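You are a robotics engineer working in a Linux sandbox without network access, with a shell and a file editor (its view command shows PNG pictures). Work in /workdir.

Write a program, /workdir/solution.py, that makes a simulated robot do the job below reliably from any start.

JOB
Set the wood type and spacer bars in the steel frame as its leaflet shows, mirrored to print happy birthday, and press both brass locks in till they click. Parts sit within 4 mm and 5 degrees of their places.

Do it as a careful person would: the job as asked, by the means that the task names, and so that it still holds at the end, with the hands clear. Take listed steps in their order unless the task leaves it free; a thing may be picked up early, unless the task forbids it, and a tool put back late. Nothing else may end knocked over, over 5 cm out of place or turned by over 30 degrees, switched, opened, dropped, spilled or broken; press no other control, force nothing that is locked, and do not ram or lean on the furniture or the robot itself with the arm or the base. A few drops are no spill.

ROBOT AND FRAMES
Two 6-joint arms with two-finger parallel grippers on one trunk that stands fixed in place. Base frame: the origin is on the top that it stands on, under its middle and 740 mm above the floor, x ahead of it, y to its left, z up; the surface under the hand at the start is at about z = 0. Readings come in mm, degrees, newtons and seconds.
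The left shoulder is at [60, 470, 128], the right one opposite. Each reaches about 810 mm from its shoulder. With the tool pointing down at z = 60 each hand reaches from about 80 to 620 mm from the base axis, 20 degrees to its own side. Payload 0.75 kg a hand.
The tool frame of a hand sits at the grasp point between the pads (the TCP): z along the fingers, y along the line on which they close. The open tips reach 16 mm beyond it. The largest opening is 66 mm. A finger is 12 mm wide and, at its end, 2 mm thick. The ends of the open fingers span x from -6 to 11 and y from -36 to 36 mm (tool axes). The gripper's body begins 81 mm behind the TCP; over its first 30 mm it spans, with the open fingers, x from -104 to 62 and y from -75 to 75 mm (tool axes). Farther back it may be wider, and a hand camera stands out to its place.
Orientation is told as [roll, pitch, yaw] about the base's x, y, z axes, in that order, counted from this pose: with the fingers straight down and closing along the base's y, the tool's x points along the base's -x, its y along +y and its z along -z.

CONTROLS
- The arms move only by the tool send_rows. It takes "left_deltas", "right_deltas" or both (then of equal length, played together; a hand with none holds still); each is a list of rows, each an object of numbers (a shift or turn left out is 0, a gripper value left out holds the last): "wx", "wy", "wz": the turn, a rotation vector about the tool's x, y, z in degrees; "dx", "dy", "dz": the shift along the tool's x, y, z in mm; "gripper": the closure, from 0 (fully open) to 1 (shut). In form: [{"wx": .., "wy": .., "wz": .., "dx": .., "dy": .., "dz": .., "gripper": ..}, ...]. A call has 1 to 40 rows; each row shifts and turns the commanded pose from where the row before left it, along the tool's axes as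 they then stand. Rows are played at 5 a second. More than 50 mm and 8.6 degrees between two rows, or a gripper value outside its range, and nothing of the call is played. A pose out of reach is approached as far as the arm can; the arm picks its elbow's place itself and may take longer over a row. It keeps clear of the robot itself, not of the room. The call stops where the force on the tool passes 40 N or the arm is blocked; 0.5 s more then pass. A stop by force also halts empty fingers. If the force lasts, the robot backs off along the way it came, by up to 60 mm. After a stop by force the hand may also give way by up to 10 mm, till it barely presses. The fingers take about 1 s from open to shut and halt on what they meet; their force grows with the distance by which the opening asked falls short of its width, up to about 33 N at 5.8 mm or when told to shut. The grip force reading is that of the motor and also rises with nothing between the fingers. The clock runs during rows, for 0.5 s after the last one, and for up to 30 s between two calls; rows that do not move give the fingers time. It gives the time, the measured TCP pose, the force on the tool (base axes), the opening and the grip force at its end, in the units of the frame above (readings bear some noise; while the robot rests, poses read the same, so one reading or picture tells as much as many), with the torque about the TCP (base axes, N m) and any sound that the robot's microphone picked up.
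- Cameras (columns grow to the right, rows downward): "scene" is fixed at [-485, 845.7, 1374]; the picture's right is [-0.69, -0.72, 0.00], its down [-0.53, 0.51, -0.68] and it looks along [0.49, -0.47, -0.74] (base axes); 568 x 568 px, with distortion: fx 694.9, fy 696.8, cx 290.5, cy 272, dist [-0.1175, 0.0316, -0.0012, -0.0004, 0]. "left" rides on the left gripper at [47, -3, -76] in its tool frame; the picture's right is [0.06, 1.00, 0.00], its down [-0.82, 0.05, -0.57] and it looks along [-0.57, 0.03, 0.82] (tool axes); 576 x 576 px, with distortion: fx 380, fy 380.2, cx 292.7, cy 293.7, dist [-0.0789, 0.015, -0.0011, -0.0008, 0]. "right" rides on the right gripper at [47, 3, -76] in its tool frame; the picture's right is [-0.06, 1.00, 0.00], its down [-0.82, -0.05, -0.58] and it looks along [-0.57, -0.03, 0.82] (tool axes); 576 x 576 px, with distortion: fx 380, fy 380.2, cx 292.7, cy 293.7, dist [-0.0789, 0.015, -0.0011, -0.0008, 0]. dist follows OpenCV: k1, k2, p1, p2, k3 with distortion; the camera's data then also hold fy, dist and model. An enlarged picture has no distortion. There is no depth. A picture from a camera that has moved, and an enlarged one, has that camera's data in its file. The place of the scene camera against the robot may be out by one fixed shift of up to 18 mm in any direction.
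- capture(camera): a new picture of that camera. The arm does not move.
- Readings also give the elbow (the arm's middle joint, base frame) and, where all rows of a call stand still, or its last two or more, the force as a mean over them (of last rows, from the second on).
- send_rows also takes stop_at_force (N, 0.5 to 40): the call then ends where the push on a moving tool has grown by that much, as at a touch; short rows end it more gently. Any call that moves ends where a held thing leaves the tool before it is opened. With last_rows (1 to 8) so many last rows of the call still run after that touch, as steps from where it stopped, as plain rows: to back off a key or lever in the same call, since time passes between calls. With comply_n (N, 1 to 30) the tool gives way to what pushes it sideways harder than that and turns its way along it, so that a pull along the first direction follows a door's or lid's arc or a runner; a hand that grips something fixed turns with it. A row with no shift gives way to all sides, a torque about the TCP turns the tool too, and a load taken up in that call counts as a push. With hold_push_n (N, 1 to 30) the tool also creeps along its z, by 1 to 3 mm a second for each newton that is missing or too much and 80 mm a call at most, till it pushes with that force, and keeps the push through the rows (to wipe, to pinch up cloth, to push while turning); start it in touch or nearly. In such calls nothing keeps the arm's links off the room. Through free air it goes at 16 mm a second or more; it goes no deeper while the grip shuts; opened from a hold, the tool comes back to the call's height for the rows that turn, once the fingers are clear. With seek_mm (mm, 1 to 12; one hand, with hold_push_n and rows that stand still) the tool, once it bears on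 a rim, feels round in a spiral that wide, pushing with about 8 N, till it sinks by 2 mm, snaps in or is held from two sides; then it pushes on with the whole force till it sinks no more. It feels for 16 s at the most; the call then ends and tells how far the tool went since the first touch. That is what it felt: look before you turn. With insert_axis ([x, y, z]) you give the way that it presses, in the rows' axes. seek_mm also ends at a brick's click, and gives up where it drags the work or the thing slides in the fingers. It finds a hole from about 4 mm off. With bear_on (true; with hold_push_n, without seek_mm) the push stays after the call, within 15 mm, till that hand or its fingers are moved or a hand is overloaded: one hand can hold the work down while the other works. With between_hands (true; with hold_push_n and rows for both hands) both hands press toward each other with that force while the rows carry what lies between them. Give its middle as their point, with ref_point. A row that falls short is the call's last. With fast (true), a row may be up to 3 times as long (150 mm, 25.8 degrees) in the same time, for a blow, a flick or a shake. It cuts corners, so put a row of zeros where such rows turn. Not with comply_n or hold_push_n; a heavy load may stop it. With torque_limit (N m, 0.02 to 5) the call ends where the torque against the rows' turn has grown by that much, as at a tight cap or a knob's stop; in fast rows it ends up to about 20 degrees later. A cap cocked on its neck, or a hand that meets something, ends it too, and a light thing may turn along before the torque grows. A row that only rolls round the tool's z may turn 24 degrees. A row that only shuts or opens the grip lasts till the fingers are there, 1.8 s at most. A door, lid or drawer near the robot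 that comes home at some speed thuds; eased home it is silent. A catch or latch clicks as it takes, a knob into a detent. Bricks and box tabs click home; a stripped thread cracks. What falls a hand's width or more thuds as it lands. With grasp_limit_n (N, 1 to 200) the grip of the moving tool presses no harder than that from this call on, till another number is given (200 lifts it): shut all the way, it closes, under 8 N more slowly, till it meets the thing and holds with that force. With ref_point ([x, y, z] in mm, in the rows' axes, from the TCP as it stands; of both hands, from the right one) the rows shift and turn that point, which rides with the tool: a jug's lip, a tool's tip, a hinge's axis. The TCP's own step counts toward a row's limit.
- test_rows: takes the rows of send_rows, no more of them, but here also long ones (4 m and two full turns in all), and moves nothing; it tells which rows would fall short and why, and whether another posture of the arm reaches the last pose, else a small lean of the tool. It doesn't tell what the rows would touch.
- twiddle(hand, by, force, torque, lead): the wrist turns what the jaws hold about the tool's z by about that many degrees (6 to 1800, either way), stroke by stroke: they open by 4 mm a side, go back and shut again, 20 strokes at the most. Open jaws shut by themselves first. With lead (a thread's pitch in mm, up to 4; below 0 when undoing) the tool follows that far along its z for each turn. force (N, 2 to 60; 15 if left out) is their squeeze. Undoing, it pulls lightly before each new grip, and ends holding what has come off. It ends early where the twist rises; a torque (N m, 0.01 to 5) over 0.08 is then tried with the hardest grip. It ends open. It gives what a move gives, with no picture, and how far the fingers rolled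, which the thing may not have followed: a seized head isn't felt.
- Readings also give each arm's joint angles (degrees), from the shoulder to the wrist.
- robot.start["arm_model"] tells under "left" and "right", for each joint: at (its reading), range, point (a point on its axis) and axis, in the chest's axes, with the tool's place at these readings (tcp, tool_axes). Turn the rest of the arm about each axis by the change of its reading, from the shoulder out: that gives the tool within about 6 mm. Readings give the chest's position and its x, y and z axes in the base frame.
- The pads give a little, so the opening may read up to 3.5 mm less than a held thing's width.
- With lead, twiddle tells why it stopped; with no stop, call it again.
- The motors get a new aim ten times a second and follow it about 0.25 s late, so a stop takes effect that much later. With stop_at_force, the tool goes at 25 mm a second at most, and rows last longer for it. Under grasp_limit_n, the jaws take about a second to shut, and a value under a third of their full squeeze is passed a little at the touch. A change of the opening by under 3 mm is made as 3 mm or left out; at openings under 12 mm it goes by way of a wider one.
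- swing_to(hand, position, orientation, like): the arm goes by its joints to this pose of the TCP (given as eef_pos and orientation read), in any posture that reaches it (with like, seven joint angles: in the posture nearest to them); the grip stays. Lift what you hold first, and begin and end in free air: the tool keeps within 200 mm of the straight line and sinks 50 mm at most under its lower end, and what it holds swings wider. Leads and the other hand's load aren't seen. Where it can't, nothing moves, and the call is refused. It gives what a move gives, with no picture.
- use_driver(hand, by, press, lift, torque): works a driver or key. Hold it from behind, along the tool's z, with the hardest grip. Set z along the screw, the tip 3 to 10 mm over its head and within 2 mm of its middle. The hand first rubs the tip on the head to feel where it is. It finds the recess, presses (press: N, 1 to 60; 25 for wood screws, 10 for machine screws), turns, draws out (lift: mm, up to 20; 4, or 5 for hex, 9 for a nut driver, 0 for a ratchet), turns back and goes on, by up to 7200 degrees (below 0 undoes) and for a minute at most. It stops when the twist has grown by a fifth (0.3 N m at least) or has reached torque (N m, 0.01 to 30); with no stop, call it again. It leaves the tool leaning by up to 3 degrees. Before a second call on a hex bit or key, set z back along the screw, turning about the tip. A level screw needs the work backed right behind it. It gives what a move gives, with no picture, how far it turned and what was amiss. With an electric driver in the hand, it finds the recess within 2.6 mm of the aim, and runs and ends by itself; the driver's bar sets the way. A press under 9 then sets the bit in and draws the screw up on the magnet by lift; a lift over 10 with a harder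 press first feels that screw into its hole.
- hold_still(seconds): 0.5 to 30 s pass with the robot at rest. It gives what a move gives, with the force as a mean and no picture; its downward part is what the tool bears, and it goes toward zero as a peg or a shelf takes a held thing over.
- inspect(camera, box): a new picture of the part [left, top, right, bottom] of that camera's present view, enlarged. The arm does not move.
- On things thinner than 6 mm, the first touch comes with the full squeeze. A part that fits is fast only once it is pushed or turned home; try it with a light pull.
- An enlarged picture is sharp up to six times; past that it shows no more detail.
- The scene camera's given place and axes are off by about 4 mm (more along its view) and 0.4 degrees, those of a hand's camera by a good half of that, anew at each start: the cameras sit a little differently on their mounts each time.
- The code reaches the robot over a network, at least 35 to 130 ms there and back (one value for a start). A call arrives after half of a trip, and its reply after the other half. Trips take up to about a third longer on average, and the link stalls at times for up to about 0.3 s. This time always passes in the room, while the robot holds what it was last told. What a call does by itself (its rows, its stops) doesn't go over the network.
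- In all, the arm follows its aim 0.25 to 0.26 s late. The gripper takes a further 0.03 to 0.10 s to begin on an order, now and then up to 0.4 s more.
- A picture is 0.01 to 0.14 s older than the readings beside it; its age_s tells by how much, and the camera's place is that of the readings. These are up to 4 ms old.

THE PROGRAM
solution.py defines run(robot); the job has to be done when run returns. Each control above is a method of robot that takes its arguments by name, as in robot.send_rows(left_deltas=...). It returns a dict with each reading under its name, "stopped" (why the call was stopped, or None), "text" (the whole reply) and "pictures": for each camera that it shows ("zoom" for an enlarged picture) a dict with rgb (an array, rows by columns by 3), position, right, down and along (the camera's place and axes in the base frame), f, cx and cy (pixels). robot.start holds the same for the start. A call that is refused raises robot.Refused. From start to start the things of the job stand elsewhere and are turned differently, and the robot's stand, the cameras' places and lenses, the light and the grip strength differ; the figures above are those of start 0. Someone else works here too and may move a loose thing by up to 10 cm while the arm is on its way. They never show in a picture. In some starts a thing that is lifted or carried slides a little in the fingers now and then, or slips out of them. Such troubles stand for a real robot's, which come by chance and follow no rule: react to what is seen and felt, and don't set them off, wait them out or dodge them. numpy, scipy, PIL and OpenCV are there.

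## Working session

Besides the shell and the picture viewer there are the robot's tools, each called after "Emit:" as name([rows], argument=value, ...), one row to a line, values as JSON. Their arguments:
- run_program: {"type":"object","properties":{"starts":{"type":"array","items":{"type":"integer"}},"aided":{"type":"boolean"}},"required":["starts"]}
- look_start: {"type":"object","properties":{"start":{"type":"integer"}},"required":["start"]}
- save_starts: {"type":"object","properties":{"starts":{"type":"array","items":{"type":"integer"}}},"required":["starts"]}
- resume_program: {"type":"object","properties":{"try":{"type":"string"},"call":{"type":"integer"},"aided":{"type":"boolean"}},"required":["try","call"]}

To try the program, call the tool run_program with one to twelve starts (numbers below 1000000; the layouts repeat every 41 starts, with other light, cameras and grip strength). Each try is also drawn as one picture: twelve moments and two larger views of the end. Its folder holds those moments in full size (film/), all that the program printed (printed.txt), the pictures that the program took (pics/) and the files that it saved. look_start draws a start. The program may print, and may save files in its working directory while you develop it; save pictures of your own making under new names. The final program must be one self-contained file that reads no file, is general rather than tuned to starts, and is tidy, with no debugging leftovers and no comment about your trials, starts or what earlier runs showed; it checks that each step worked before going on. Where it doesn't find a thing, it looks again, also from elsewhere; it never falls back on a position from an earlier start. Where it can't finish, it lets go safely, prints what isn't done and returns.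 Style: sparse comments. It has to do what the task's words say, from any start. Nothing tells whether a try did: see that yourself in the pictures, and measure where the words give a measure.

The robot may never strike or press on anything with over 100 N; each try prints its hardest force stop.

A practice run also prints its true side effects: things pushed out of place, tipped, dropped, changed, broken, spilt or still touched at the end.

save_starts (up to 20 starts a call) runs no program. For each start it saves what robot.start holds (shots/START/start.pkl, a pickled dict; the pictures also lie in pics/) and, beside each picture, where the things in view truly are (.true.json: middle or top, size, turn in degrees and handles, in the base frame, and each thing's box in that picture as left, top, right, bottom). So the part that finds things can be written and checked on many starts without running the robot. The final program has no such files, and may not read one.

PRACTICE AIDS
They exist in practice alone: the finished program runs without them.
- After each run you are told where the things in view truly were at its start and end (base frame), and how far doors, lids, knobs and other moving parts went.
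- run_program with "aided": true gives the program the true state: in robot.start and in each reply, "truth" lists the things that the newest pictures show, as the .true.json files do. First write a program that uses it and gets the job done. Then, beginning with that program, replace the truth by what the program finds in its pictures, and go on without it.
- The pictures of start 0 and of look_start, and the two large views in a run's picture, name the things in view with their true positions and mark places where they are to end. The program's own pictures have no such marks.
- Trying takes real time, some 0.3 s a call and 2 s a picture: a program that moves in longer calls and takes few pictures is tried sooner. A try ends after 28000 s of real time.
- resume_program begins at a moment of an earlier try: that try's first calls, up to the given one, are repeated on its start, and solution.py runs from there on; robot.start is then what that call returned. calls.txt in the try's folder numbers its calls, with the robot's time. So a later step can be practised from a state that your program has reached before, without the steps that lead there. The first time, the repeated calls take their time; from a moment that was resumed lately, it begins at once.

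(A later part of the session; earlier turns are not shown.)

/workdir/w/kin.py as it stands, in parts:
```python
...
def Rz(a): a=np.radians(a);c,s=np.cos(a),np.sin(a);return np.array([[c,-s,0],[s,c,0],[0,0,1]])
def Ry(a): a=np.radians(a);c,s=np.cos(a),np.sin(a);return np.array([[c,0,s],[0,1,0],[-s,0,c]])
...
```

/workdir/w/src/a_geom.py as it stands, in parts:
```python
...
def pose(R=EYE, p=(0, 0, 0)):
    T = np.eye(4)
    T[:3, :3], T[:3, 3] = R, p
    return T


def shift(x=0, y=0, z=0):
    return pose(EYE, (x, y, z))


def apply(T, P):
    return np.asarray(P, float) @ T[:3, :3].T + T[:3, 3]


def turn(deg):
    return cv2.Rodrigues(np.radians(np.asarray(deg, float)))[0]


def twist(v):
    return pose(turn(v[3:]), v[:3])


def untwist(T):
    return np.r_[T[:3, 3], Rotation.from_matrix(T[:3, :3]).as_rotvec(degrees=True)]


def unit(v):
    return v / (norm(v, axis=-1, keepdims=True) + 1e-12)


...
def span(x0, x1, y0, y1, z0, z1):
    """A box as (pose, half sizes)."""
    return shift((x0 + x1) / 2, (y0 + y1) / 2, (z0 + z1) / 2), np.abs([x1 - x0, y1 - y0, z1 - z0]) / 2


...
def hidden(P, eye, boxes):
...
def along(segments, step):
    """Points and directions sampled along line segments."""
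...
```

View /workdir/w/a.png

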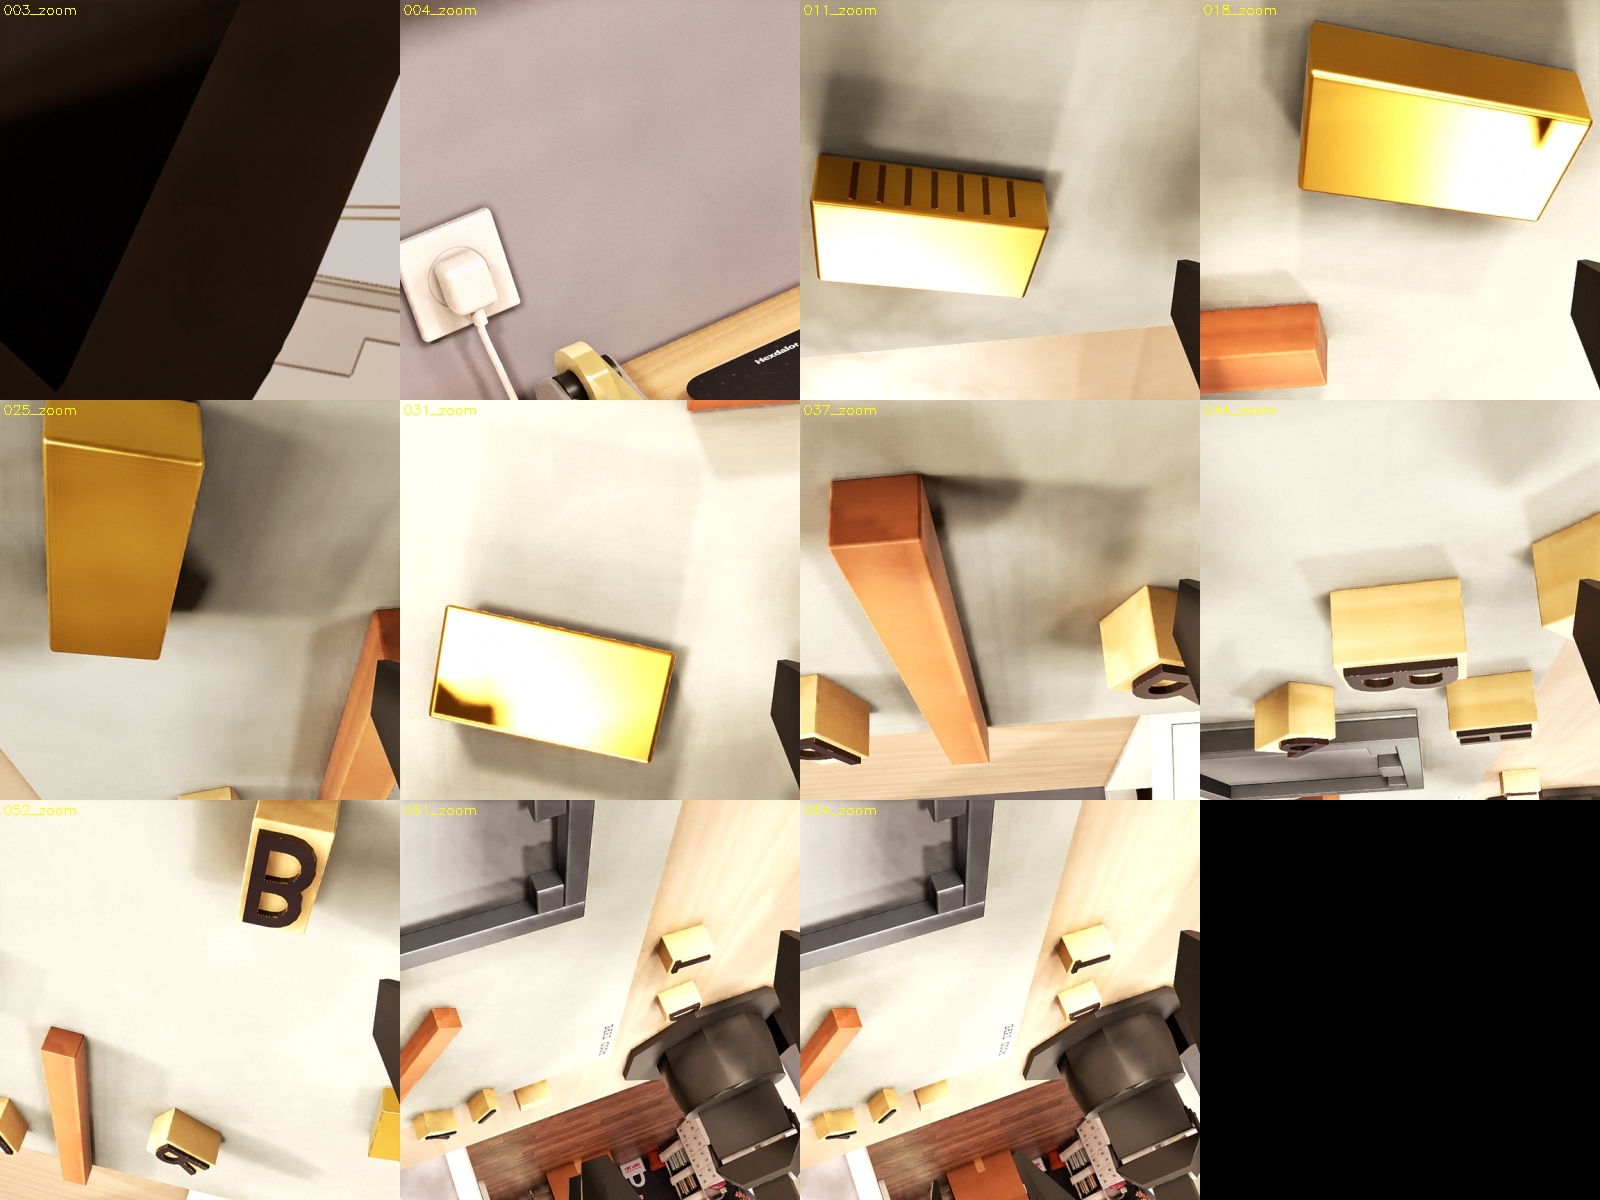

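```bash
cd /workdir
cat > w/src/b_shapes.py <<'E'


# Measures in mm. A part's x runs up its letter, its z out of its face; its origin is the body's middle.
ROWS = (("flower", "Y", "P", "P", "A", "H", "flower"), ("Y", "A", "D", "H", "T", "R", "I", "B"))
WIDTHS = dict(flower=28, H=22, A=24, P=20, Y=20, B=21, I=12, R=22, T=19, D=22)
SLAB = 9.0
FLOOR, RIM = 5.0, 15.0
FAR, SIDE, TEETH, NEAR, NOTCH = 66.6, 82.0, -54.6, -68.7, (17.0, 63.0)
OUTER = (80.5, 96.0)
WOOD, INK, BRASS, ORANGE, PLAIN = range(8, 13)


def bowl(stem, tip, top, bottom):
    r = (top - bottom) / 2
    reach = min(r, stem - tip - 4)
    a = np.radians(np.arange(0, 181, 15))
    arc = np.column_stack([tip + reach * (1 - np.sin(a)), bottom + r * (1 + np.cos(a))])
    return [(stem, top), *arc, (stem, bottom)]


def stem(u):
    return [(u, -18), (u, 18)]


GLYPHS = dict(
    H=[stem(-7), stem(7), [(-7, 0), (7, 0)]],
    I=[stem(0)],
    T=[stem(0), [(-9, 13), (9, 13)]],
    Y=[[(-7.3, 18), (0, -2), (7.3, 18)], [(0, -2), (0, -18)]],
    A=[[(-8.8, -18), (0, 15), (8.8, -18)], [(-5, -6.3), (5, -6.3)]],
    P=[stem(6), bowl(6, -6, 13, -2)],
    R=[stem(7), bowl(7, -7, 13, -1), [(0, -1), (-8.5, -18)]],
    B=[stem(6.5), bowl(6.5, -5.5, 13, 0.5), bowl(6.5, -6.5, 0.5, -13)],
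    D=[stem(7), bowl(7, -7, 13, -13)],
)


def ink_of(name, half, k=8):
    """The dark marks on a part's face, drawn at k pixels per mm as seen from above."""
    mid = np.array([half[1], half[0]]) * k
    im = np.zeros((2 * mid[::-1]).astype(int) + 1, np.uint8)

    def px(uv):
        return np.round(mid + np.multiply(uv, (k, -k))).astype(np.int32)

    if name == "flower":
        for r, size, a in [(0, 2.7, 0)] + [(7.3, 3.2, np.radians(30 + 60 * i)) for i in range(6)]:
            cv2.circle(im, px((r * np.cos(a), r * np.sin(a))).tolist(), round(size * k), 1, -1)
    elif name == "lock":
        for u in range(-15, 16, 5):
            cv2.rectangle(im, px((u - 0.6, -5)).tolist(), px((u + 0.6, 5)).tolist(), 1, -1)
    elif name in GLYPHS:
        cv2.polylines(im, [px(line) for line in GLYPHS[name]], False, 1, 4 * k - 1)
        im[:2 * k] = im[-2 * k:] = im[:, :2 * k] = im[:, -2 * k:] = 0
    return im, lambda p: ((mid - p) / k)[..., ::-1]


class Shape:
    """Edges (points P, directions D), solid boxes and coloured spots of a thing."""

    def __init__(self, segments, solids, step):
        self.P, self.D = along(segments, step)
        self.solids = solids
        self.marks = np.zeros(len(self.P), bool)


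class Part(Shape):
    def __init__(self, name, size, relief, colour):
        self.name, self.half, self.relief, self.colour = name, np.array(size) / 2, relief, colour
        ends = CORNERS * self.half
        segments = [(a, b) for a, b in itertools.combinations(ends, 2) if (a != b).sum() == 1]
        super().__init__(segments, [(shift(), self.half)], 5 if name == "bar" else 2.5)
        self.bulk = shift(z=relief / 2), self.half + (0, 0, relief / 2)
        self.twofold = name in ("flower", "H", "I", "bar", "lock")
        im, self.ink_xy = ink_of(name, self.half)
        self.ink = im
        top = self.half[2] + relief
        for c in cv2.findContours(im, cv2.RETR_LIST, cv2.CHAIN_APPROX_NONE)[0]:
            xy = self.ink_xy(c[:, 0])
            d = np.roll(xy, -5, 0) - np.roll(xy, 5, 0)
            keep = np.arange(8, len(xy), 20)
            keep = keep[norm(d[keep], axis=1) > 1.1]
            self.P = np.vstack([self.P, np.column_stack([xy[keep], np.full(len(keep), top)])])
            self.D = np.vstack([self.D, np.column_stack([unit(d[keep]), np.zeros(len(keep))])])
        self.marks = np.arange(len(self.P)) >= len(self.marks)


def frame_shape():
    (X, Y), (n0, n1) = OUTER, NOTCH
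    half = [(FAR, SIDE), (TEETH, SIDE), (TEETH, n1), (NEAR, n1), (NEAR, n0), (TEETH, n0)]
    inner = half + [(x, -y) for x, y in half[::-1]]
    segments = []
    for ring, low in (([(X, Y), (X, -Y), (-X, -Y), (-X, Y)], 0), (inner, FLOOR)):
        segments += [((*a, z), (*b, z)) for a, b in zip(ring, ring[1:] + ring[:1]) for z in (low, RIM)]
    walls = [(FAR, X, -Y, Y), (-X, NEAR, -Y, Y), (-X, X, SIDE, Y), (-X, X, -Y, -SIDE),
             (-X, TEETH, -n0, n0), (-X, TEETH, n1, Y), (-X, TEETH, -Y, -n1)]
    return Shape(segments, [span(*w, 0, RIM) for w in walls] + [span(-X, X, -Y, Y, 0, FLOOR)], 4)


def finger_shape(opening, length=45):
    segments = []
    for s in (-1, 1):
        y, z = s * opening / 2, 16 - length
        back = y + s * 0.04 * length
        segments += [((-1.5, y, 16), (8.6, y, 16)), ((-1.5, y, 16), (-1.5 - 0.17 * length, back, z)),
                     ((8.6, y + s * 1.5, 16), (8.6 + 0.24 * length, y + s * (1.5 + 0.32 * length), z))]
    return Shape(segments, [], 1.5)


FRAME = frame_shape()
PARTS = {name: Part(name, (34, w, 20), 3, WOOD) for name, w in WIDTHS.items()}
PARTS["bar"] = Part("bar", (17, 162, 15), 0, ORANGE)
PARTS["lock"] = Part("lock", (13, 45, 22), 0.3, BRASS)
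E
cat > w/src/c_view.py <<'E'


def finger_points(opening, grow=0.0):
    """The corners of the two fingers in the tool frame."""
    out = []
    for s in (-1, 1):
        out.append(np.array([(x, s * (opening / 2 + y), 16 - d)
                             for d in (-grow, 60) for x in (-1.5 - grow - 0.17 * d, 8.6 + grow + 0.24 * d)
                             for y in (0.04 * d - grow, 1.5 + grow + 0.32 * d)]))
    return out


def sample(im, uv, mode=cv2.INTER_LINEAR):
    flat = uv.reshape(-1, uv.shape[-2], 2).astype(np.float32)
    return cv2.remap(im, flat, None, mode).reshape(uv.shape[:-1] + im.shape[2:])


class View:
    """An undistorted picture and the pose T of its camera."""

    def __init__(self, pic, T):
        self.T, self.f, self.c = T, pic["f"], np.array([pic["cx"], pic["cy"]])
        self.K = np.array([[self.f, 0, self.c[0]], [0, self.f, self.c[1]], [0, 0, 1]])
        lens = self.K.copy()
        lens[1, 1] = pic.get("fy", self.f)
        self.rgb = cv2.undistort(np.ascontiguousarray(pic["rgb"]), lens, np.array(pic.get("dist", [0.0] * 5)), None, self.K)
        self.log = cv2.GaussianBlur(np.log(self.rgb.astype(np.float32) + 25), (0, 0), 0.7)
        self.free = np.zeros(self.rgb.shape[:2], np.uint8)
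        self.free[3:-3, 3:-3] = 1

    @property
    def eye(self):
        return self.T[:3, 3]

    def pixels(self, Pc):
        return Pc[..., :2] / np.maximum(Pc[..., 2:], 5) * self.f + self.c

    def project(self, P):
        return self.pixels(apply(inv(self.T), P))

    def cover(self, mask, P, value=0):
        cv2.fillConvexPoly(mask, cv2.convexHull(np.round(self.project(P)).astype(np.int32)), value)

    def sees(self, P):
        return sample(self.free, self.project(P)[None], cv2.INTER_NEAREST)[0] > 0

    def edge_offsets(self, uv, t, sigma):
        """How far from each point, across its edge, the picture has an edge, and how clear that is."""
        n = t[:, ::-1] * (1, -1)
        s = np.arange(-int(2 * sigma) - 2, int(2 * sigma) + 2.1, 0.5)
        Q = uv[:, None] + n[:, None] * s[:, None]
        line = sum(sample(self.log, Q + t[:, None] * k) for k in (-1.5, 0, 1.5)) / 3
        free = sample(self.free, Q, cv2.INTER_NEAREST)
        G = norm(line[:, 4:] - line[:, :-4], axis=2)
        a, b, c = G[:, :-2], G[:, 1:-1], G[:, 2:]
        peak = np.tanh(b / 0.25) * (b >= a) * (b > c) * free[:, 5:-1] * free[:, 1:-5]
        k = (peak * np.exp(-0.5 * (s[3:-3] / sigma) ** 2)).argmax(1)
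        a, b, c, peak = (m[np.arange(len(k)), k] for m in (a, b, c, peak))
        return n, s[3:-3][k] + 0.25 * (a - c) / np.minimum(a - 2 * b + c, -1e-6) * (peak > 0), peak

    def fit(self, shape, T, cov, sigmas=(4, 2.5, 1.5, 1), others=(), mean=None):
        """Moves a shape from T onto the picture's edges; cov is the doubt of mean, in the shape's axes."""
        mean, prior = T if mean is None else mean, inv(cov)
        seen = ~hidden(shape.P, apply(inv(T), self.eye), shape.solids) & ~hidden(apply(T, shape.P), self.eye, others)
        seen &= self.sees(apply(T, shape.P))
        P, D = shape.P[seen], shape.D[seen]
        if len(P) < 8:
            return Fit(T, np.zeros((6, 6)), seen, np.zeros(len(P)))
        for sigma in sigmas:
            M = inv(self.T) @ T
            Pc = apply(M, P)
            uv = self.pixels(Pc)
            n, r, clear = self.edge_offsets(uv, unit(self.pixels(Pc + 0.5 * D @ M[:3, :3].T) - uv), sigma)
            g = (np.column_stack([n, -(n * Pc[:, :2]).sum(1) / Pc[:, 2]]) * self.f / Pc[:, 2:]) @ M[:3, :3]
            J = np.hstack([g, np.radians(np.cross(P, g))])
            pull, x = prior @ untwist(inv(mean) @ T), np.zeros(6)
            for _ in range(4):
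                w = clear * np.exp(-0.5 * (r / sigma) ** 2) / (1 + (2 * (r - J @ x) / sigma) ** 2) / sigma ** 2
                info = J.T @ (J * w[:, None])
                x = np.linalg.solve(info + prior, J.T @ (w * r) - pull)
            T = T @ twist(x)
        return Fit(T, info, seen, clear * np.exp(-0.5 * ((r - J @ x) / sigma) ** 2))


class Fit:
    def __init__(self, T, info, seen, match):
        self.T, self.info, self.seen, self.match = T, info, seen, match
        self.quality = match.sum() / (len(match) + 5)


def doubt(*sigmas):
    return np.diag(np.square(np.array(sigmas, float)))


class Plan:
    """A view laid out flat on the level z around a centre, with maps of its edges by direction."""

    def __init__(self, view, centre, z, reach, mm):
        self.view, self.z, self.mm = view, z, mm
        self.size = 2 * int(reach / mm) + 1
        self.origin = np.asarray(centre[:2], float) - mm * (self.size // 2)
        W = inv(view.T)
        self.H = view.K @ np.column_stack([W[:3, 0] * mm, W[:3, 1] * mm, apply(W, (*self.origin, z))])
        blur = 0.4 * mm * view.f / norm(view.eye - (*centre[:2], z))
        self.free = self.warp(view.free, cv2.INTER_NEAREST)
        soft = cv2.GaussianBlur(self.warp(cv2.GaussianBlur(view.log, (0, 0), blur)), (0, 0), 0.7)
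        gx, gy = cv2.Sobel(soft, -1, 1, 0) / 8, cv2.Sobel(soft, -1, 0, 1) / 8
        xx, xy, yy = ((a * b).sum(2) for a, b in ((gx, gx), (gx, gy), (gy, gy)))
        clear = np.tanh(np.sqrt(xx + yy) / 0.07) * cv2.erode(self.free, np.ones((3, 3))) / (xx + yy + 1e-9)
        self.maps = []
        for a in np.arange(8) * np.pi / 4:
            agree = np.maximum((xx - yy) * np.cos(a) + 2 * xy * np.sin(a), 0) * clear
            self.maps.append(agree.astype(np.float32))

    def warp(self, im, mode=cv2.INTER_LINEAR):
        return cv2.warpPerspective(im, self.H, (self.size,) * 2, flags=mode | cv2.WARP_INVERSE_MAP)

    def flat(self, P):
        eye = self.view.eye
        xy = eye[:2] + (P[..., :2] - eye[:2]) * (self.z - eye[2]) / (P[..., 2:] - eye[2])
        return (xy - self.origin) / self.mm

    def edges(self, P, D):
        """Places and map numbers of edge points."""
        uv = self.flat(P)
        t = self.flat(P + D) - uv
        return uv, np.round(np.arctan2(t[..., 0], -t[..., 1]) / (np.pi / 8)).astype(int) % 8


def search_frame(view, guess, reach=130):
    """The frame's pose in a view whose camera pose is still rough."""
    plan = Plan(view, guess, SLAB + RIM, reach + 150, 2.0)
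    maps = [cv2.GaussianBlur(m, (0, 0), 0.8) for m in plan.maps]
    n, found = int(reach / 2), []
    for yaw, z in itertools.product(range(-20, 21, 4), (-15, 0, 15)):
        T = pose(Rz(yaw), (*guess[:2], SLAB + z))
        keep = ~hidden(FRAME.P, apply(inv(T), view.eye), FRAME.solids)
        uv, k = plan.edges(apply(T, FRAME.P[keep][::2]), FRAME.D[keep][::2] @ T[:3, :3].T)
        uv = np.clip(np.round(uv).astype(int), n, plan.size - n - 1)
        score = sum(maps[c][v - n:v + n + 1, u - n:u + n + 1] for (u, v), c in zip(uv, k)) / len(k)
        i, j = np.unravel_index(score.argmax(), score.shape)
        found.append((score.max(), shift(2 * (j - n), 2 * (i - n)) @ T))
    fits = []
    for _, T in sorted(found, key=lambda f: -f[0])[:6]:
        for sigmas in ((6, 5, 4, 3), (3, 2, 1.5, 1, 1)):
            fit = view.fit(FRAME, T, doubt(20, 20, 20, 5, 5, 5), sigmas)
            T = fit.T
        fits.append(fit)
    return max(fits, key=lambda f: f.match.sum())
E
cat > w/src/d_arm.py <<'E'


UPPER, FORE, HAND, BEND = 305.85, 300.0, 199.75, 11.23
LIMITS = np.array([[-175, 175], [-104, 70], [2, 178], [-175, 175], [-105, 126], [-175, 175.0]])


def adjoint(T):
    """Carries a small shift and turn (mm, degrees) out of T's axes."""
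    R, p = T[:3, :3], T[:3, 3]
    A = np.zeros((6, 6))
    A[:3, :3] = A[3:, 3:] = R
    A[:3, 3:] = np.radians(np.cross(p, R.T).T)
    return A


class Model:
    """An arm's kinematics, and how its true place differs from its readings, learnt from pictures of the frame."""

    SPREAD = np.array([3, 2, 2, 4, 3, 4] + [12, 12, 3] + [0.3, 0.3, 0.3] + [0.4, 0.4, 0.4])
    NOISE = doubt(0.6, 0.6, 0.6, 0.15, 0.15, 0.15)

    def __init__(self, side):
        self.side = s = side
        self.shoulder = np.array([60, 470 * s, 128.0])
        axes = [[0.0598 * s, -0.8166, -0.5742], [0.9982, 0.0489 * s, 0.0344 * s], [0, -0.5752, 0.818]]
        self.mount = pose(Rotation.from_matrix(axes).as_matrix(), (47, -3 * s, -76))
        self.x, self.cov = np.zeros(len(self.SPREAD)), np.diag(self.SPREAD ** 2)
        self.sightings = []

    def chain(self, q):
        A = Rz(-self.side * q[0])
        B = A @ Ry(q[1] + q[2])
        C = B @ Rz(-self.side * q[3])
        R = C @ Ry(q[4]) @ Rz(-self.side * q[5])
        elbow = self.shoulder + UPPER * (A @ Ry(q[1] + BEND))[:, 2]
        wrist = elbow + FORE * B[:, 2]
        axes = np.array([-self.side * A[:, 2], A[:, 1], A[:, 1], -self.side * B[:, 2], C[:, 1], -self.side * R[:, 2]])
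        return pose(R, wrist + HAND * R[:, 2]), axes, np.array([self.shoulder] * 2 + [elbow] + [wrist] * 3)

    def forward(self, q):
        return self.chain(q)[0]

    def inverse(self, T):
        R, s = T[:3, :3], self.side
        w = T[:3, 3] - HAND * R[:, 2] - self.shoulder
        c = (w @ w - UPPER ** 2 - FORE ** 2) / (2 * UPPER * FORE)
        if abs(c) > 1:
            return None
        e = np.arccos(c)
        q0 = -s * np.degrees(np.arctan2(w[1], w[0]))
        q1 = np.degrees(np.arctan2(np.hypot(w[0], w[1]), w[2]) - np.arctan2(FORE * np.sin(e), UPPER + FORE * c)) - BEND
        q2 = np.degrees(e) + BEND
        M = (Rz(-s * q0) @ Ry(q1 + q2)).T @ R
        wrist = -s * np.arctan2(M[1, 2], M[0, 2]), np.arccos(np.clip(M[2, 2], -1, 1)), -s * np.arctan2(M[2, 1], -M[2, 0])
        return np.r_[q0, q1, q2, np.degrees(wrist)]

    def loads(self, q):
        """How far each joint's outer mass hangs off its axis."""
        T, axes, points = self.chain(q)
        lever = np.cross(T[:3, 3] - 100 * T[:3, 2] - points, (0, 0, -1))
        out = np.zeros((6, 3))
        out[[1, 2, 3, 4], [0, 1, 2, 2]] = ((lever * axes).sum(1) / (0.1, 400, 300, 100, 100, 100))[1:5]
        return out

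    def tool(self, q):
        return shift(*self.x[6:9]) @ self.forward(q + self.x[:6] + self.loads(q) @ self.x[12:])

    def joints(self, T):
        """The joint readings at which the tool truly stands at T."""
        q = self.inverse(shift(*-self.x[6:9]) @ T)
        return None if q is None else q - self.x[:6] - self.loads(q - self.x[:6]) @ self.x[12:]

    def camera(self, q):
        """The camera's pose, and how it moves (in its own axes) with each learnt value."""
        load = self.loads(q)
        T, axes, points = self.chain(q + self.x[:6] + load @ self.x[12:])
        C = T @ self.mount @ pose(turn(self.x[9:12]))
        R, J = C[:3, :3], np.zeros((6, len(self.x)))
        J[:3, :6], J[3:, :6] = np.radians(np.cross(axes, C[:3, 3] - points) @ R).T, (axes @ R).T
        J[:3, 6:9], J[3:, 9:12], J[:, 12:] = R.T, EYE, J[:, :6] @ load
        return shift(*self.x[6:9]) @ C, J

    def camera_doubt(self, q):
        J = self.camera(q)[1]
        return J @ self.cov @ J.T + self.NOISE

    def learn(self, q, C, info):
        """Takes in that the camera stood at C, as sure as info says."""
        self.sightings.append((q, C, inv(inv(info + 1e-6 * np.eye(6)) + self.NOISE)))
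        for _ in range(3 if len(self.sightings) < 8 else 1):
            A, b = np.diag(self.SPREAD ** -2.0), -self.x / self.SPREAD ** 2
            for i, (q, C, weight) in enumerate(self.sightings):
                model, J = self.camera(q)
                r = untwist(inv(model) @ C)
                if len(self.sightings) > 5:
                    weight = weight / (1 + r @ weight @ r / 30)
                A, b = A + J.T @ weight @ J, b + J.T @ weight @ r
            self.cov = inv(A)
            self.x = self.x + self.cov @ b
E
cat > w/lib.py <<'E'
import glob,pickle,sys,time,json
for f in sorted(glob.glob('/workdir/w/src/*.py')): exec(compile(open(f).read(),f,'exec'))
np.set_printoptions(precision=2,suppress=True,linewidth=200)
def jts(r,h): return np.delete(np.array(r[h+'_joint angles']),2)
def draw(view,shape,T,im,fit=None,col=(0,255,0)):
    seen=fit.seen if fit else ~hidden(shape.P,apply(inv(T),view.eye),shape.solids)
    k=im.shape[0]/576
    for i,(u,v) in enumerate(view.project(apply(T,shape.P[seen]))):
        m=fit.match[i] if fit else 1
        if abs(u)<2000 and abs(v)<2000: cv2.circle(im,(round((u+.5)*k-.5),round((v+.5)*k-.5)),1,(255*(1-m),255*m,0) if fit else col,-1)
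def save(ims,cols,name='/workdir/w/a.png'):
    ims=list(ims);ims+=[ims[0]*0]*(-len(ims)%cols)
    cv2.imwrite(name,np.vstack([np.hstack(ims[i:i+cols]) for i in range(0,len(ims),cols)])[...,::-1])
E
cat > w/t_cal.py <<'E'
from lib import *
def fit_mount(m,pic,opening):
    v=View(pic,m.mount);sh=finger_shape(opening)
    fits=[v.fit(sh,shift(x,y,0),doubt(3,3,3,.02,.02,.02),(6,4,2.5,1.5,1),mean=shift()) for x in(-2,0,2) for y in(-2,0,2)]
    f=max(fits,key=lambda f:f.quality);m.mount=inv(f.T)@m.mount
    return f
def mkview(m,pic,q,op):
    v=View(pic,m.camera(q)[0]);tool=v.T@inv(m.mount)
    for P in finger_points(op,1.0): v.cover(v.free,apply(tool,P))
    return v
if __name__=='__main__':
  out={};ims=[]
  for s in(0,1,3,5,9,11,13,18,22,23,30,33):
    D=pickle.load(open(f'../runs/010_start{s}/log.pkl','rb'));st=D['start']
    c=np.array([t for t in st['truth'] if 'frame' in t['name']][0]['centre'],float);F=shift(c[0],c[1],SLAB)
    for h,sg in(('left',1),('right',-1)):
        m=Model(sg);f=fit_mount(m,st['pictures'][h],66);line=f'{s} {h[0]} mount {f.T[:3,3]} {f.quality:.2f} |'
        t0=time.time()
        for i,e in enumerate([e for e in D['log'] if e['h']==h and e['tag']=='frame']):
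            q=jts(e['r'],h);v=mkview(m,e['pic'],q,66)
            if i==0: fit=search_frame(v,(300,0))
            else:
                A=adjoint(inv(F)@v.T);cov=A@m.camera_doubt(q)@A.T
                L=np.linalg.cholesky(cov);rng=np.random.default_rng(0)
                fits=[]
                for k in range(8):
                    f=v.fit(FRAME,F@twist(L@rng.normal(size=6)*(k>0)),cov,(12,8,6,4),mean=F)
                    fits.append(v.fit(FRAME,f.T,cov,(3,2,1.5,1),mean=F))
                fit=max(fits,key=lambda f:f.match.sum())
            A=adjoint(inv(fit.T)@v.T)
            d=untwist(inv(F)@fit.T);line+=f' {fit.quality:.2f}({norm(d[:3]):.1f},{norm(d[3:]):.1f})'
            if s in(22,):
                im=v.rgb.copy();im[v.free==0]//=2;im[v.free==0]+=60;draw(v,FRAME,fit.T,im,fit);ims.append(im)
            m.learn(q,F@inv(fit.T)@v.T,A.T@fit.info@A/10)
        print(line,'%.1fs'%(time.time()-t0));print('    ',m.x)
        out[s,h]=(m.x,m.mount,m.cov,m.sightings)
  pickle.dump(out,open('cal.pkl','wb'));save(ims[:3]+ims[-3:],3)
E
cd w; time python3 t_cal.py
```

```text
0 l mount [-1.86 -1.87  0.06] 0.61 | 0.79(15.0,6.3) 0.77(2.9,0.3) 0.78(0.6,0.2) 0.84(0.7,0.2) 0.75(0.2,0.1) 1.4s
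     [ 0.02 -0.29 -0.24  1.73 -0.62 -5.02  0.95  3.65 -0.93 -0.08 -0.16 -0.07 -0.04  0.01  0.07]
0 r mount [-2.32 -1.85  1.59] 0.55 | 0.77(6.2,2.4) 0.78(1.2,0.8) 0.75(0.7,0.3) 0.73(1.2,0.3) 0.72(0.3,0.3) 1.2s
     [ 0.   -0.03  0.11 -0.58  0.48  2.17  1.61  2.66 -2.04 -0.17  0.1   0.03 -0.06  0.08  0.02]
1 l mount [ 0.3   0.16 -0.77] 0.59 | 0.70(7.9,2.3) 0.66(3.1,0.5) 0.68(0.5,0.2) 0.77(0.8,0.1) 0.71(0.6,0.1) 1.6s
     [-0.45 -0.36  0.51  1.09 -1.07  0.58 -3.08  0.33  0.17 -0.08 -0.12 -0.09 -0.1  -0.03  0.02]
1 r mount [-1.63  0.33  0.42] 0.56 | 0.76(10.8,3.3) 0.73(0.7,1.4) 0.71(0.9,0.5) 0.73(0.8,0.2) 0.66(0.6,0.3) 1.6s
     [-0.67 -0.18  0.18  1.98 -1.28  2.05 -2.58 -1.19 -0.08 -0.18  0.07  0.05  0.09  0.06 -0.05]
3 l mount [1.54 0.99 1.69] 0.47 | 0.74(6.5,2.6) 0.70(2.1,0.5) 0.83(0.8,0.2) 0.85(0.5,0.2) 0.73(0.7,0.2) 1.5s
     [ 0.14 -0.12 -0.36  1.05 -0.74  2.18  0.08  4.47  0.03 -0.04 -0.13 -0.08  0.1   0.03  0.08]
3 r mount [-1.52 -0.28  3.24] 0.61 | 0.70(30.9,5.5) 0.72(2.9,0.5) 0.70(1.1,0.3) 0.69(0.8,0.5) 0.70(0.8,0.2) 1.3s
     [ 0.24 -0.11  0.49 -2.53  3.77  2.44  9.96  4.91 -0.57 -0.03 -0.06 -0.04 -0.18 -0.03 -0.01]
5 l mount [ 1.4  -2.27  1.34] 0.56 | 0.81(6.4,2.1) 0.76(2.2,0.4) 0.80(0.7,0.3) 0.85(1.4,0.1) 0.78(0.8,0.1) 1.3s
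     [-0.8  -0.33  0.37  2.06  0.46 -1.08  1.62  0.89  0.14 -0.16 -0.09 -0.02 -0.04  0.04  0.05]
5 r mount [ 0.18 -0.64 -0.38] 0.60 | 0.66(14.3,2.2) 0.67(3.5,1.2) 0.68(0.9,0.2) 0.74(1.0,0.3) 0.67(1.3,0.2) 1.0s
     [-0.   -0.4  -0.18  2.14 -0.67  0.34  0.78 -2.91 -1.2  -0.22  0.09  0.02 -0.1  -0.01  0.15]
9 l mount [-1.1   0.92 -3.11] 0.61 | 0.80(16.0,4.6) 0.72(1.6,0.6) 0.78(0.7,0.1) 0.79(1.3,0.4) 0.72(0.7,0.3) 1.0s
     [ 0.75 -0.18  0.12 -3.21  0.75  3.56  0.3  -5.26 -0.17 -0.01 -0.04 -0.01  0.08  0.13  0.03]
9 r mount [ 0.21 -2.34  0.21] 0.58 | 0.74(12.2,2.4) 0.65(1.2,1.2) 0.75(1.8,0.4) 0.70(1.3,0.4) 0.69(1.4,0.3) 0.9s
     [ 0.09 -0.33 -0.21  1.54  2.43 -0.67  9.64 -3.05 -1.7  -0.09  0.2   0.09 -0.17  0.   -0.  ]
11 l mount [-1.07 -1.12  0.28] 0.57 | 0.84(22.0,3.4) 0.75(5.1,0.9) 0.84(1.0,0.1) 0.86(1.4,0.4) 0.77(0.4,0.1) 1.1s
     [  0.22   0.59  -0.38  -0.64  -3.46  -1.34 -12.84   1.85  -0.49  -0.18  -0.28  -0.07   0.03  -0.08  -0.03]
11 r mount [-2.37 -0.5  -0.7 ] 0.66 | 0.80(22.9,3.4) 0.76(2.4,0.6) 0.78(0.2,0.1) 0.75(1.0,0.2) 0.74(0.7,0.2) 1.0s
     [-0.02 -0.16 -0.08  1.02 -3.28 -0.55 -8.34 -1.44 -0.77 -0.02  0.13  0.02  0.04  0.03 -0.01]
13 l mount [-0.92 -2.22 -0.15] 0.57 | 0.79(6.6,2.0) 0.82(2.5,0.5) 0.78(0.7,0.1) 0.86(0.3,0.2) 0.79(0.8,0.2) 1.6s
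     [-0.3  -0.11 -0.36  1.53  0.79  1.63  3.3   2.85 -0.86 -0.17 -0.09 -0.01  0.1   0.11  0.11]
13 r mount [-2.23  1.57 -2.78] 0.59 | 0.82(27.6,5.4) 0.83(2.3,0.9) 0.79(0.7,0.3) 0.77(1.6,0.3) 0.72(0.7,0.3) 1.7s
     [-0.86 -0.24 -0.54  5.14 -0.83 -1.88  0.31 -8.04 -1.87 -0.14  0.09  0.02 -0.04 -0.04  0.01]
18 l mount [ 0.35 -2.37 -1.46] 0.55 | 0.78(13.3,3.6) 0.74(2.9,0.5) 0.78(0.9,0.2) 0.84(0.6,0.1) 0.72(0.4,0.1) 1.6s
     [-0.63 -0.18 -0.1   2.69 -0.43 -2.   -1.2   3.85 -0.87 -0.22 -0.12 -0.03 -0.06 -0.03 -0.01]
18 r mount [ 2.48  1.08 -1.74] 0.44 | 0.64(13.5,3.9) 0.65(1.2,1.2) 0.67(1.7,0.3) 0.65(0.9,0.2) 0.64(0.7,0.1) 1.3s
     [-0.85 -0.48  0.49  2.83  1.51  2.15  6.58 -2.89 -1.81 -0.17  0.04  0.   -0.01  0.1   0.02]
22 l mount [-1.17  2.16  1.01] 0.59 | 0.79(13.6,3.3) 0.77(2.7,0.9) 0.87(1.7,0.3) 0.78(2.5,0.4) 0.73(1.0,0.3) 1.0s
     [ 0.87 -0.18  0.35 -2.98 -1.64  1.73 -4.25 -3.49 -0.48 -0.16 -0.02  0.03 -0.01  0.01 -0.01]
22 r mount [-1.48  0.63  2.62] 0.60 | 0.78(9.5,2.8) 0.75(2.6,1.3) 0.72(0.3,0.2) 0.81(0.9,0.3) 0.75(0.8,0.2) 1.2s
     [-0.18 -0.26 -0.13  1.41 -1.28  2.3  -2.27 -3.3  -0.15 -0.31  0.1   0.06  0.09  0.09  0.09]
23 l mount [-0.44 -1.57  2.33] 0.60 | 0.76(7.7,1.3) 0.76(2.9,0.2) 0.88(1.1,0.3) 0.81(0.3,0.1) 0.74(0.2,0.1) 1.2s
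     [-0.09  0.18  0.2  -0.65 -0.89 -1.28 -2.72 -1.17 -0.33 -0.22 -0.18 -0.05  0.01 -0.   -0.02]
23 r mount [-1.22 -0.2   2.21] 0.58 | 0.66(6.6,1.3) 0.71(1.5,1.4) 0.64(0.6,0.2) 0.68(1.1,0.3) 0.68(1.0,0.2) 1.1s
     [-0.8  -0.13  0.04  1.68 -0.42 -0.64 -3.74  0.05 -1.19 -0.23  0.14  0.1   0.02  0.07 -0.01]
30 l mount [-1.37 -2.01 -0.29] 0.57 | 0.67(2.5,2.4) 0.71(2.8,0.6) 0.77(1.4,0.3) 0.75(1.7,0.1) 0.70(1.0,0.1) 1.0s
     [-0.11 -0.39  0.06  0.87  0.28  2.11  3.22 -0.04 -0.54 -0.09 -0.22 -0.08  0.1   0.15  0.12]
30 r mount [-0.55 -0.72 -0.19] 0.61 | 0.76(7.3,5.7) 0.81(0.4,1.0) 0.73(0.7,0.1) 0.76(0.7,0.3) 0.76(1.4,0.1) 1.0s
     [-0.34 -0.18  0.04  0.88  0.91  5.36  3.28 -1.33 -0.24 -0.12  0.05  0.09  0.04  0.06 -0.07]
33 l mount [-0.01 -0.42 -0.63] 0.59 | 0.77(1.6,0.8) 0.78(3.1,0.4) 0.86(0.5,0.1) 0.84(1.0,0.2) 0.77(0.6,0.3) 1.0s
     [ 0.24 -0.1  -0.23 -0.04  0.38 -0.19  2.26  0.44 -0.6  -0.05 -0.15 -0.05 -0.01  0.05  0.07]
33 r mount [0.51 0.08 1.49] 0.50 | 0.76(24.4,5.0) 0.70(2.5,0.5) 0.73(1.4,0.3) 0.76(1.5,0.3) 0.73(0.4,0.3) 1.0s
     [ 0.97  0.37  0.04 -3.17  1.85 -1.49  6.52  2.51 -2.55 -0.22 -0.02 -0.04 -0.11  0.03 -0.08]
real	0m32.542s
user	0m31.939s
sys	0m0.405s
```

View /workdir/w/a.png

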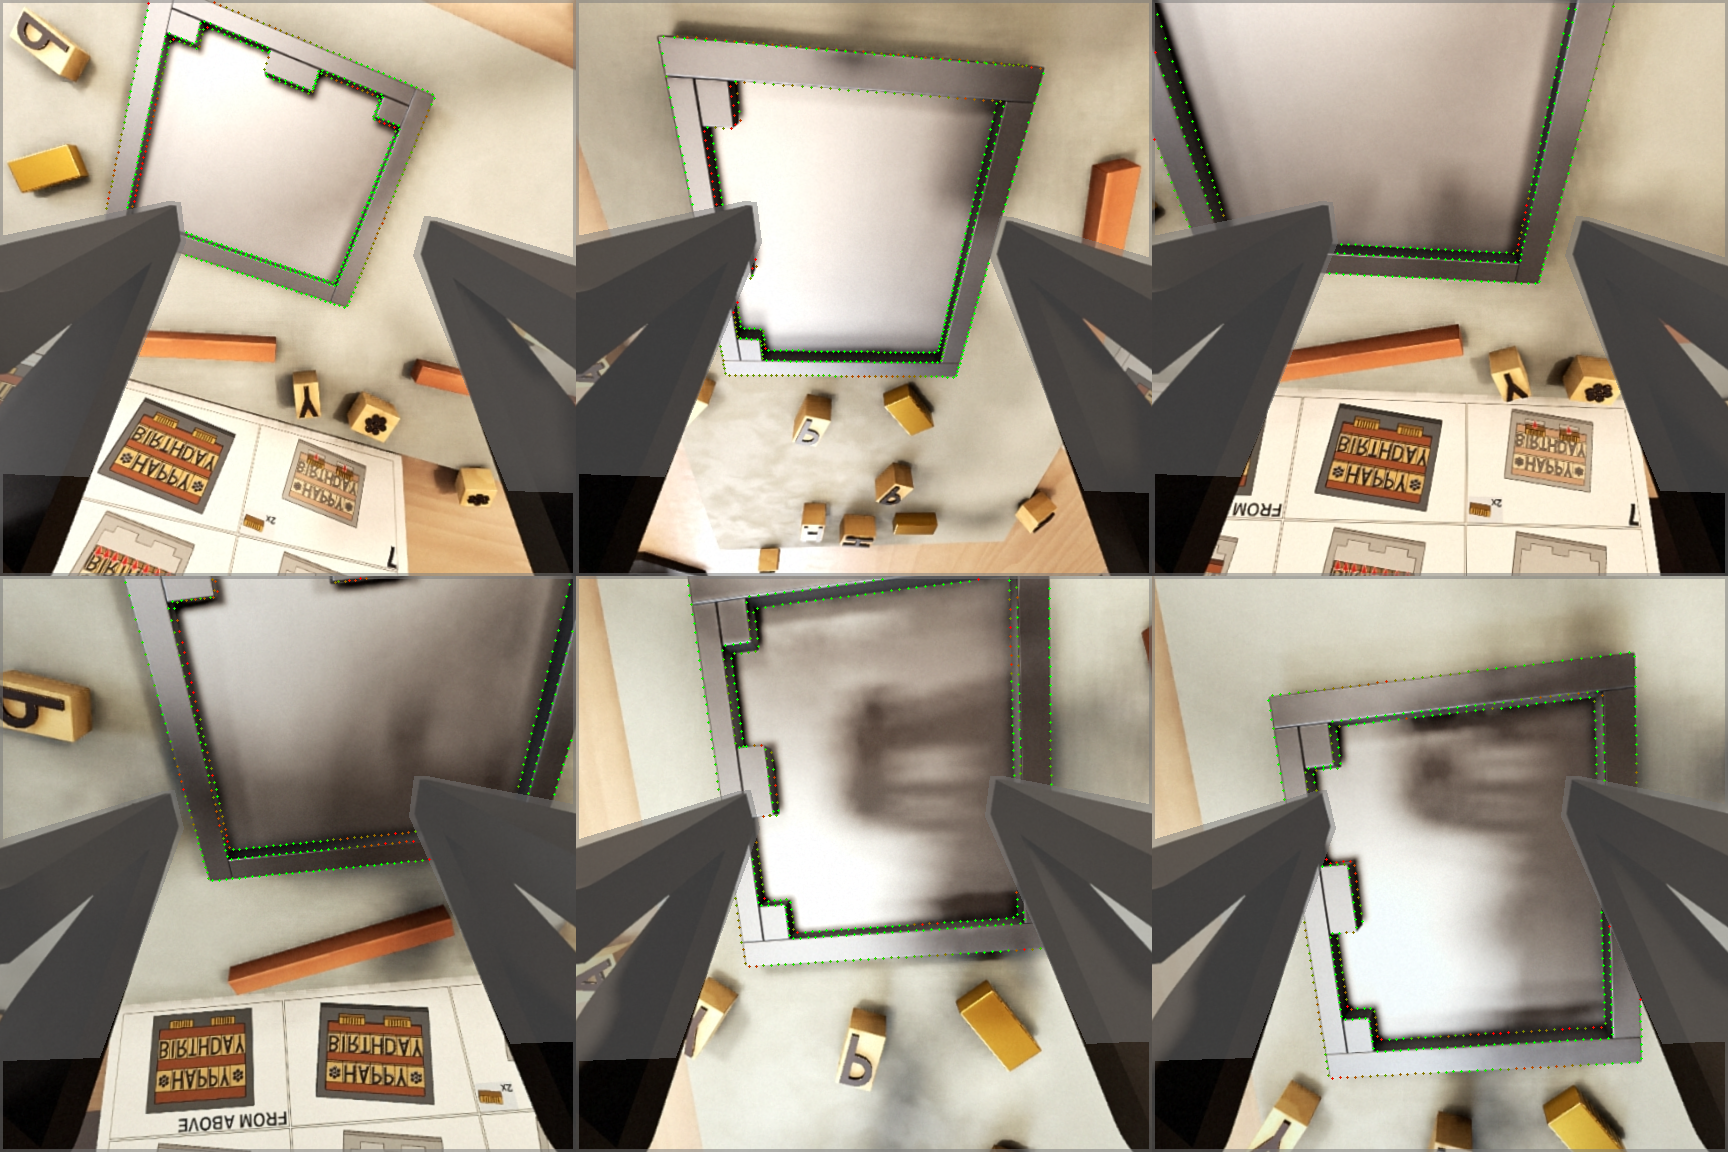

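```bash
cd /workdir/w; sed -i 's/for d in (-grow, 60) for x/for d in (-grow, 85) for x/' src/c_view.py
cat > t_geo.py <<'E'
from lib import *
from t_cal import mkview
import lib
cal=pickle.load(open('cal.pkl','rb'));V=[]
for s in(0,1,3,5,9,11,13,18,22,23,30,33):
    D=pickle.load(open(f'../runs/010_start{s}/log.pkl','rb'));st=D['start']
    c=np.array([t for t in st['truth'] if 'frame' in t['name']][0]['centre'],float);F=shift(c[0],c[1],SLAB)
    for h,sg in(('left',1),('right',-1)):
        m=Model(sg);m.x,m.mount,m.cov,m.sightings=cal[s,h];R=[]
        for i,e in enumerate([e for e in D['log'] if e['h']==h and e['tag']=='frame']):
            q=jts(e['r'],h);v=mkview(m,e['pic'],q,66);v.T=inv(F)@m.sightings[i][1];v.rgb=None
            R.append(untwist(inv(m.camera(q)[0])@m.sightings[i][1]));V.append(v)
        if s<10: print(s,h,np.array(R).ravel().round(1))
def segs(g):
    X,Y,FAR,SIDE,TEETH,NEAR,n0,n1,FLOOR,RIM,TH=g
    half = [(FAR, SIDE), (TEETH, SIDE), (TEETH, n1), (NEAR, n1), (NEAR, n0), (TEETH, n0)]
    inner = half + [(x, -y) for x, y in half[::-1]];S=[]
    for ring, low in (([(X, Y), (X, -Y), (-X, -Y), (-X, Y)], 0), (inner, FLOOR)):
        S += [((*a, z), (*b, z)) for a, b in zip(ring, ring[1:] + ring[:1]) for z in (low, TH if max(a[0],b[0])==TEETH else RIM)]
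    return np.array(S)
g=np.array([80.5,96,FAR,SIDE,TEETH,NEAR,17,63,5,15,15.]);S=segs(g);I=[];tt=[]
for i,(a,b) in enumerate(S):
    n=max(1,round(norm(b-a)/4));I+=[i]*n;tt+=list((np.arange(n)+.5)/n)
I=np.array(I);tt=np.array(tt)[:,None]
def pts(g): S=segs(g);return S[I,0]+(S[I,1]-S[I,0])*tt
for it in range(4):
    FRAME.P=pts(g);dP=np.stack([pts(g+e*.01)-pts(g) for e in np.eye(len(g))],2)/.01
    A=np.diag([1e6,1e6]+[.01]*9);b=np.zeros(len(g));seg=np.zeros((len(S),2))
    for v in V:
        f=v.fit(FRAME,shift(),doubt(3,3,3,1,1,1),(1.5,1,1));v.T=inv(f.T)@v.T
        P,Dd=FRAME.P[f.seen],FRAME.D[f.seen];M=inv(v.T);Pc=apply(M,P);uv=v.pixels(Pc)
        n,r,cl=v.edge_offsets(uv,unit(v.pixels(Pc+.5*Dd@M[:3,:3].T)-uv),1.5)
        gg=(np.column_stack([n, -(n * Pc[:, :2]).sum(1) / Pc[:, 2]]) * v.f / Pc[:, 2:]) @ M[:3, :3]
        J=np.hstack([gg,np.radians(np.cross(P,gg))]);Jg=np.einsum('ij,ijk->ik',gg,dP[f.seen]);w=cl/(1+(r/.8)**2)
        N=Jg-J@np.linalg.solve(J.T@(J*w[:,None]),J.T@(Jg*w[:,None]));A+=N.T@(N*w[:,None]);b+=N.T@(w*r)
    g=g+1.3*np.linalg.solve(A,b);print(g)
E
python3 t_geo.py; python3 - <<'E'
import json
print([t for t in json.load(open('/workdir/shots/0/pics/000_scene.true.json'))][:3] if 1 else 0)
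E
```

```text
0 left [ 0.6  4.5  2.   0.9 -0.1 -0.  -0.3  0.4 -0.2  0.   0.  -0.1  0.4  0.5  0.1  0.  -0.1 -0.   0.4  0.3  0.3  0.1 -0.1  0.   0.1  0.3 -0.   0.1 -0.  -0. ]
0 right [-1.4 -1.9 -0.9 -0.4  0.3  0.1  0.2 -0.1 -0.5 -0.1  0.   0.1  0.8  0.  -0.4 -0.1 -0.2 -0.   0.7 -0.1  0.7  0.  -0.2 -0.1  0.2  0.5  0.   0.2 -0.  -0. ]
1 left [-1.   3.6  1.2  0.6  0.2 -0.   0.8  0.2 -0.2  0.  -0.3 -0.   0.1  0.4  0.6  0.2 -0.  -0.   0.1  0.1  0.2  0.1  0.   0.  -0.  -0.  -0.3  0.   0.  -0.1]
1 right [-2.  -2.  -0.2 -0.3  0.3 -0.  -2.1 -0.4 -0.6 -0.1  0.4  0.3  0.8 -0.9 -0.2 -0.3 -0.1 -0.1  0.2  0.1 -0.3 -0.   0.   0.1 -0.9 -0.4  0.3 -0.1  0.2  0.1]
3 left [-2.   1.5  0.5  0.3  0.4 -0.   0.4 -0.3 -0.2 -0.1 -0.1 -0.1  0.   0.6 -0.   0.1 -0.  -0.   0.3 -0.  -0.1 -0.  -0.1 -0.  -0.2 -0.6  0.4 -0.1  0.1  0.1]
3 right [ 1.5 -1.4  0.6 -0.2 -0.3 -0.1 -0.1 -0.4 -0.  -0.   0.   0.   0.7 -0.6 -0.7 -0.2 -0.2 -0.   1.4  0.1  0.1  0.1 -0.4 -0.1  0.4  0.2 -0.3 -0.  -0.1 -0. ]
5 left [ 0.9  2.   1.   0.4 -0.2 -0.  -0.3  0.8 -0.6  0.1  0.  -0.  -0.8  0.1  0.1  0.1  0.1  0.2 -0.5  0.2  0.4  0.   0.  -0.   0.2  0.  -0.1  0.1  0.  -0. ]
5 right [ 3.9  0.5  0.3 -0.  -0.7 -0.1 -0.8 -1.  -0.5 -0.3  0.2  0.1  0.2  0.1 -0.1  0.1 -0.  -0.   0.4 -0.3  0.2 -0.1 -0.2 -0.1  0.9 -0.2 -0.2  0.1 -0.2 -0. ]
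9 left [ 0.5  0.8  0.5  0.2 -0.1  0.  -0.8  1.1 -0.6  0.2  0.1  0.1 -0.3  0.5  0.1  0.   0.1 -0.  -0.4  0.4  0.3  0.1  0.2  0.  -0.3  0.5  0.4  0.2  0.1 -0. ]
9 right [ 0.4  0.2  0.7 -0.  -0.1 -0.  -1.9 -1.1 -0.2 -0.2  0.5  0.2 -0.2 -0.4 -0.4 -0.2  0.1  0.   1.4 -0.2  0.2 -0.  -0.3  0.1  0.2 -0.1 -0.2  0.1 -0.1 -0.1]
[ 80.5   96.    66.72  82.03 -54.59 -68.85  16.98  63.09   4.73  14.73  14.97]
[ 80.5   96.    66.66  82.04 -54.86 -68.85  17.05  63.13   4.73  14.43  14.2 ]
[ 80.5   96.    66.54  82.1  -54.86 -68.85  17.07  63.18   4.73  13.74  13.58]
['time_s', 'things']Traceback (most recent call last):
  File "/workdir/w/t_geo.py", line 35, in <module>
    N=Jg-J@np.linalg.solve(J.T@(J*w[:,None]),J.T@(Jg*w[:,None]));A+=N.T@(N*w[:,None]);b+=N.T@(w*r)
           ~~~~~~~~~~~~~~~^^^^^^^^^^^^^^^^^^^^^^^^^^^^^^^^^^^^^^
    r = gufunc(a, b, signature=signature)
    raise LinAlgError("Singular matrix")
numpy.linalg.LinAlgError: Singular matrix
```

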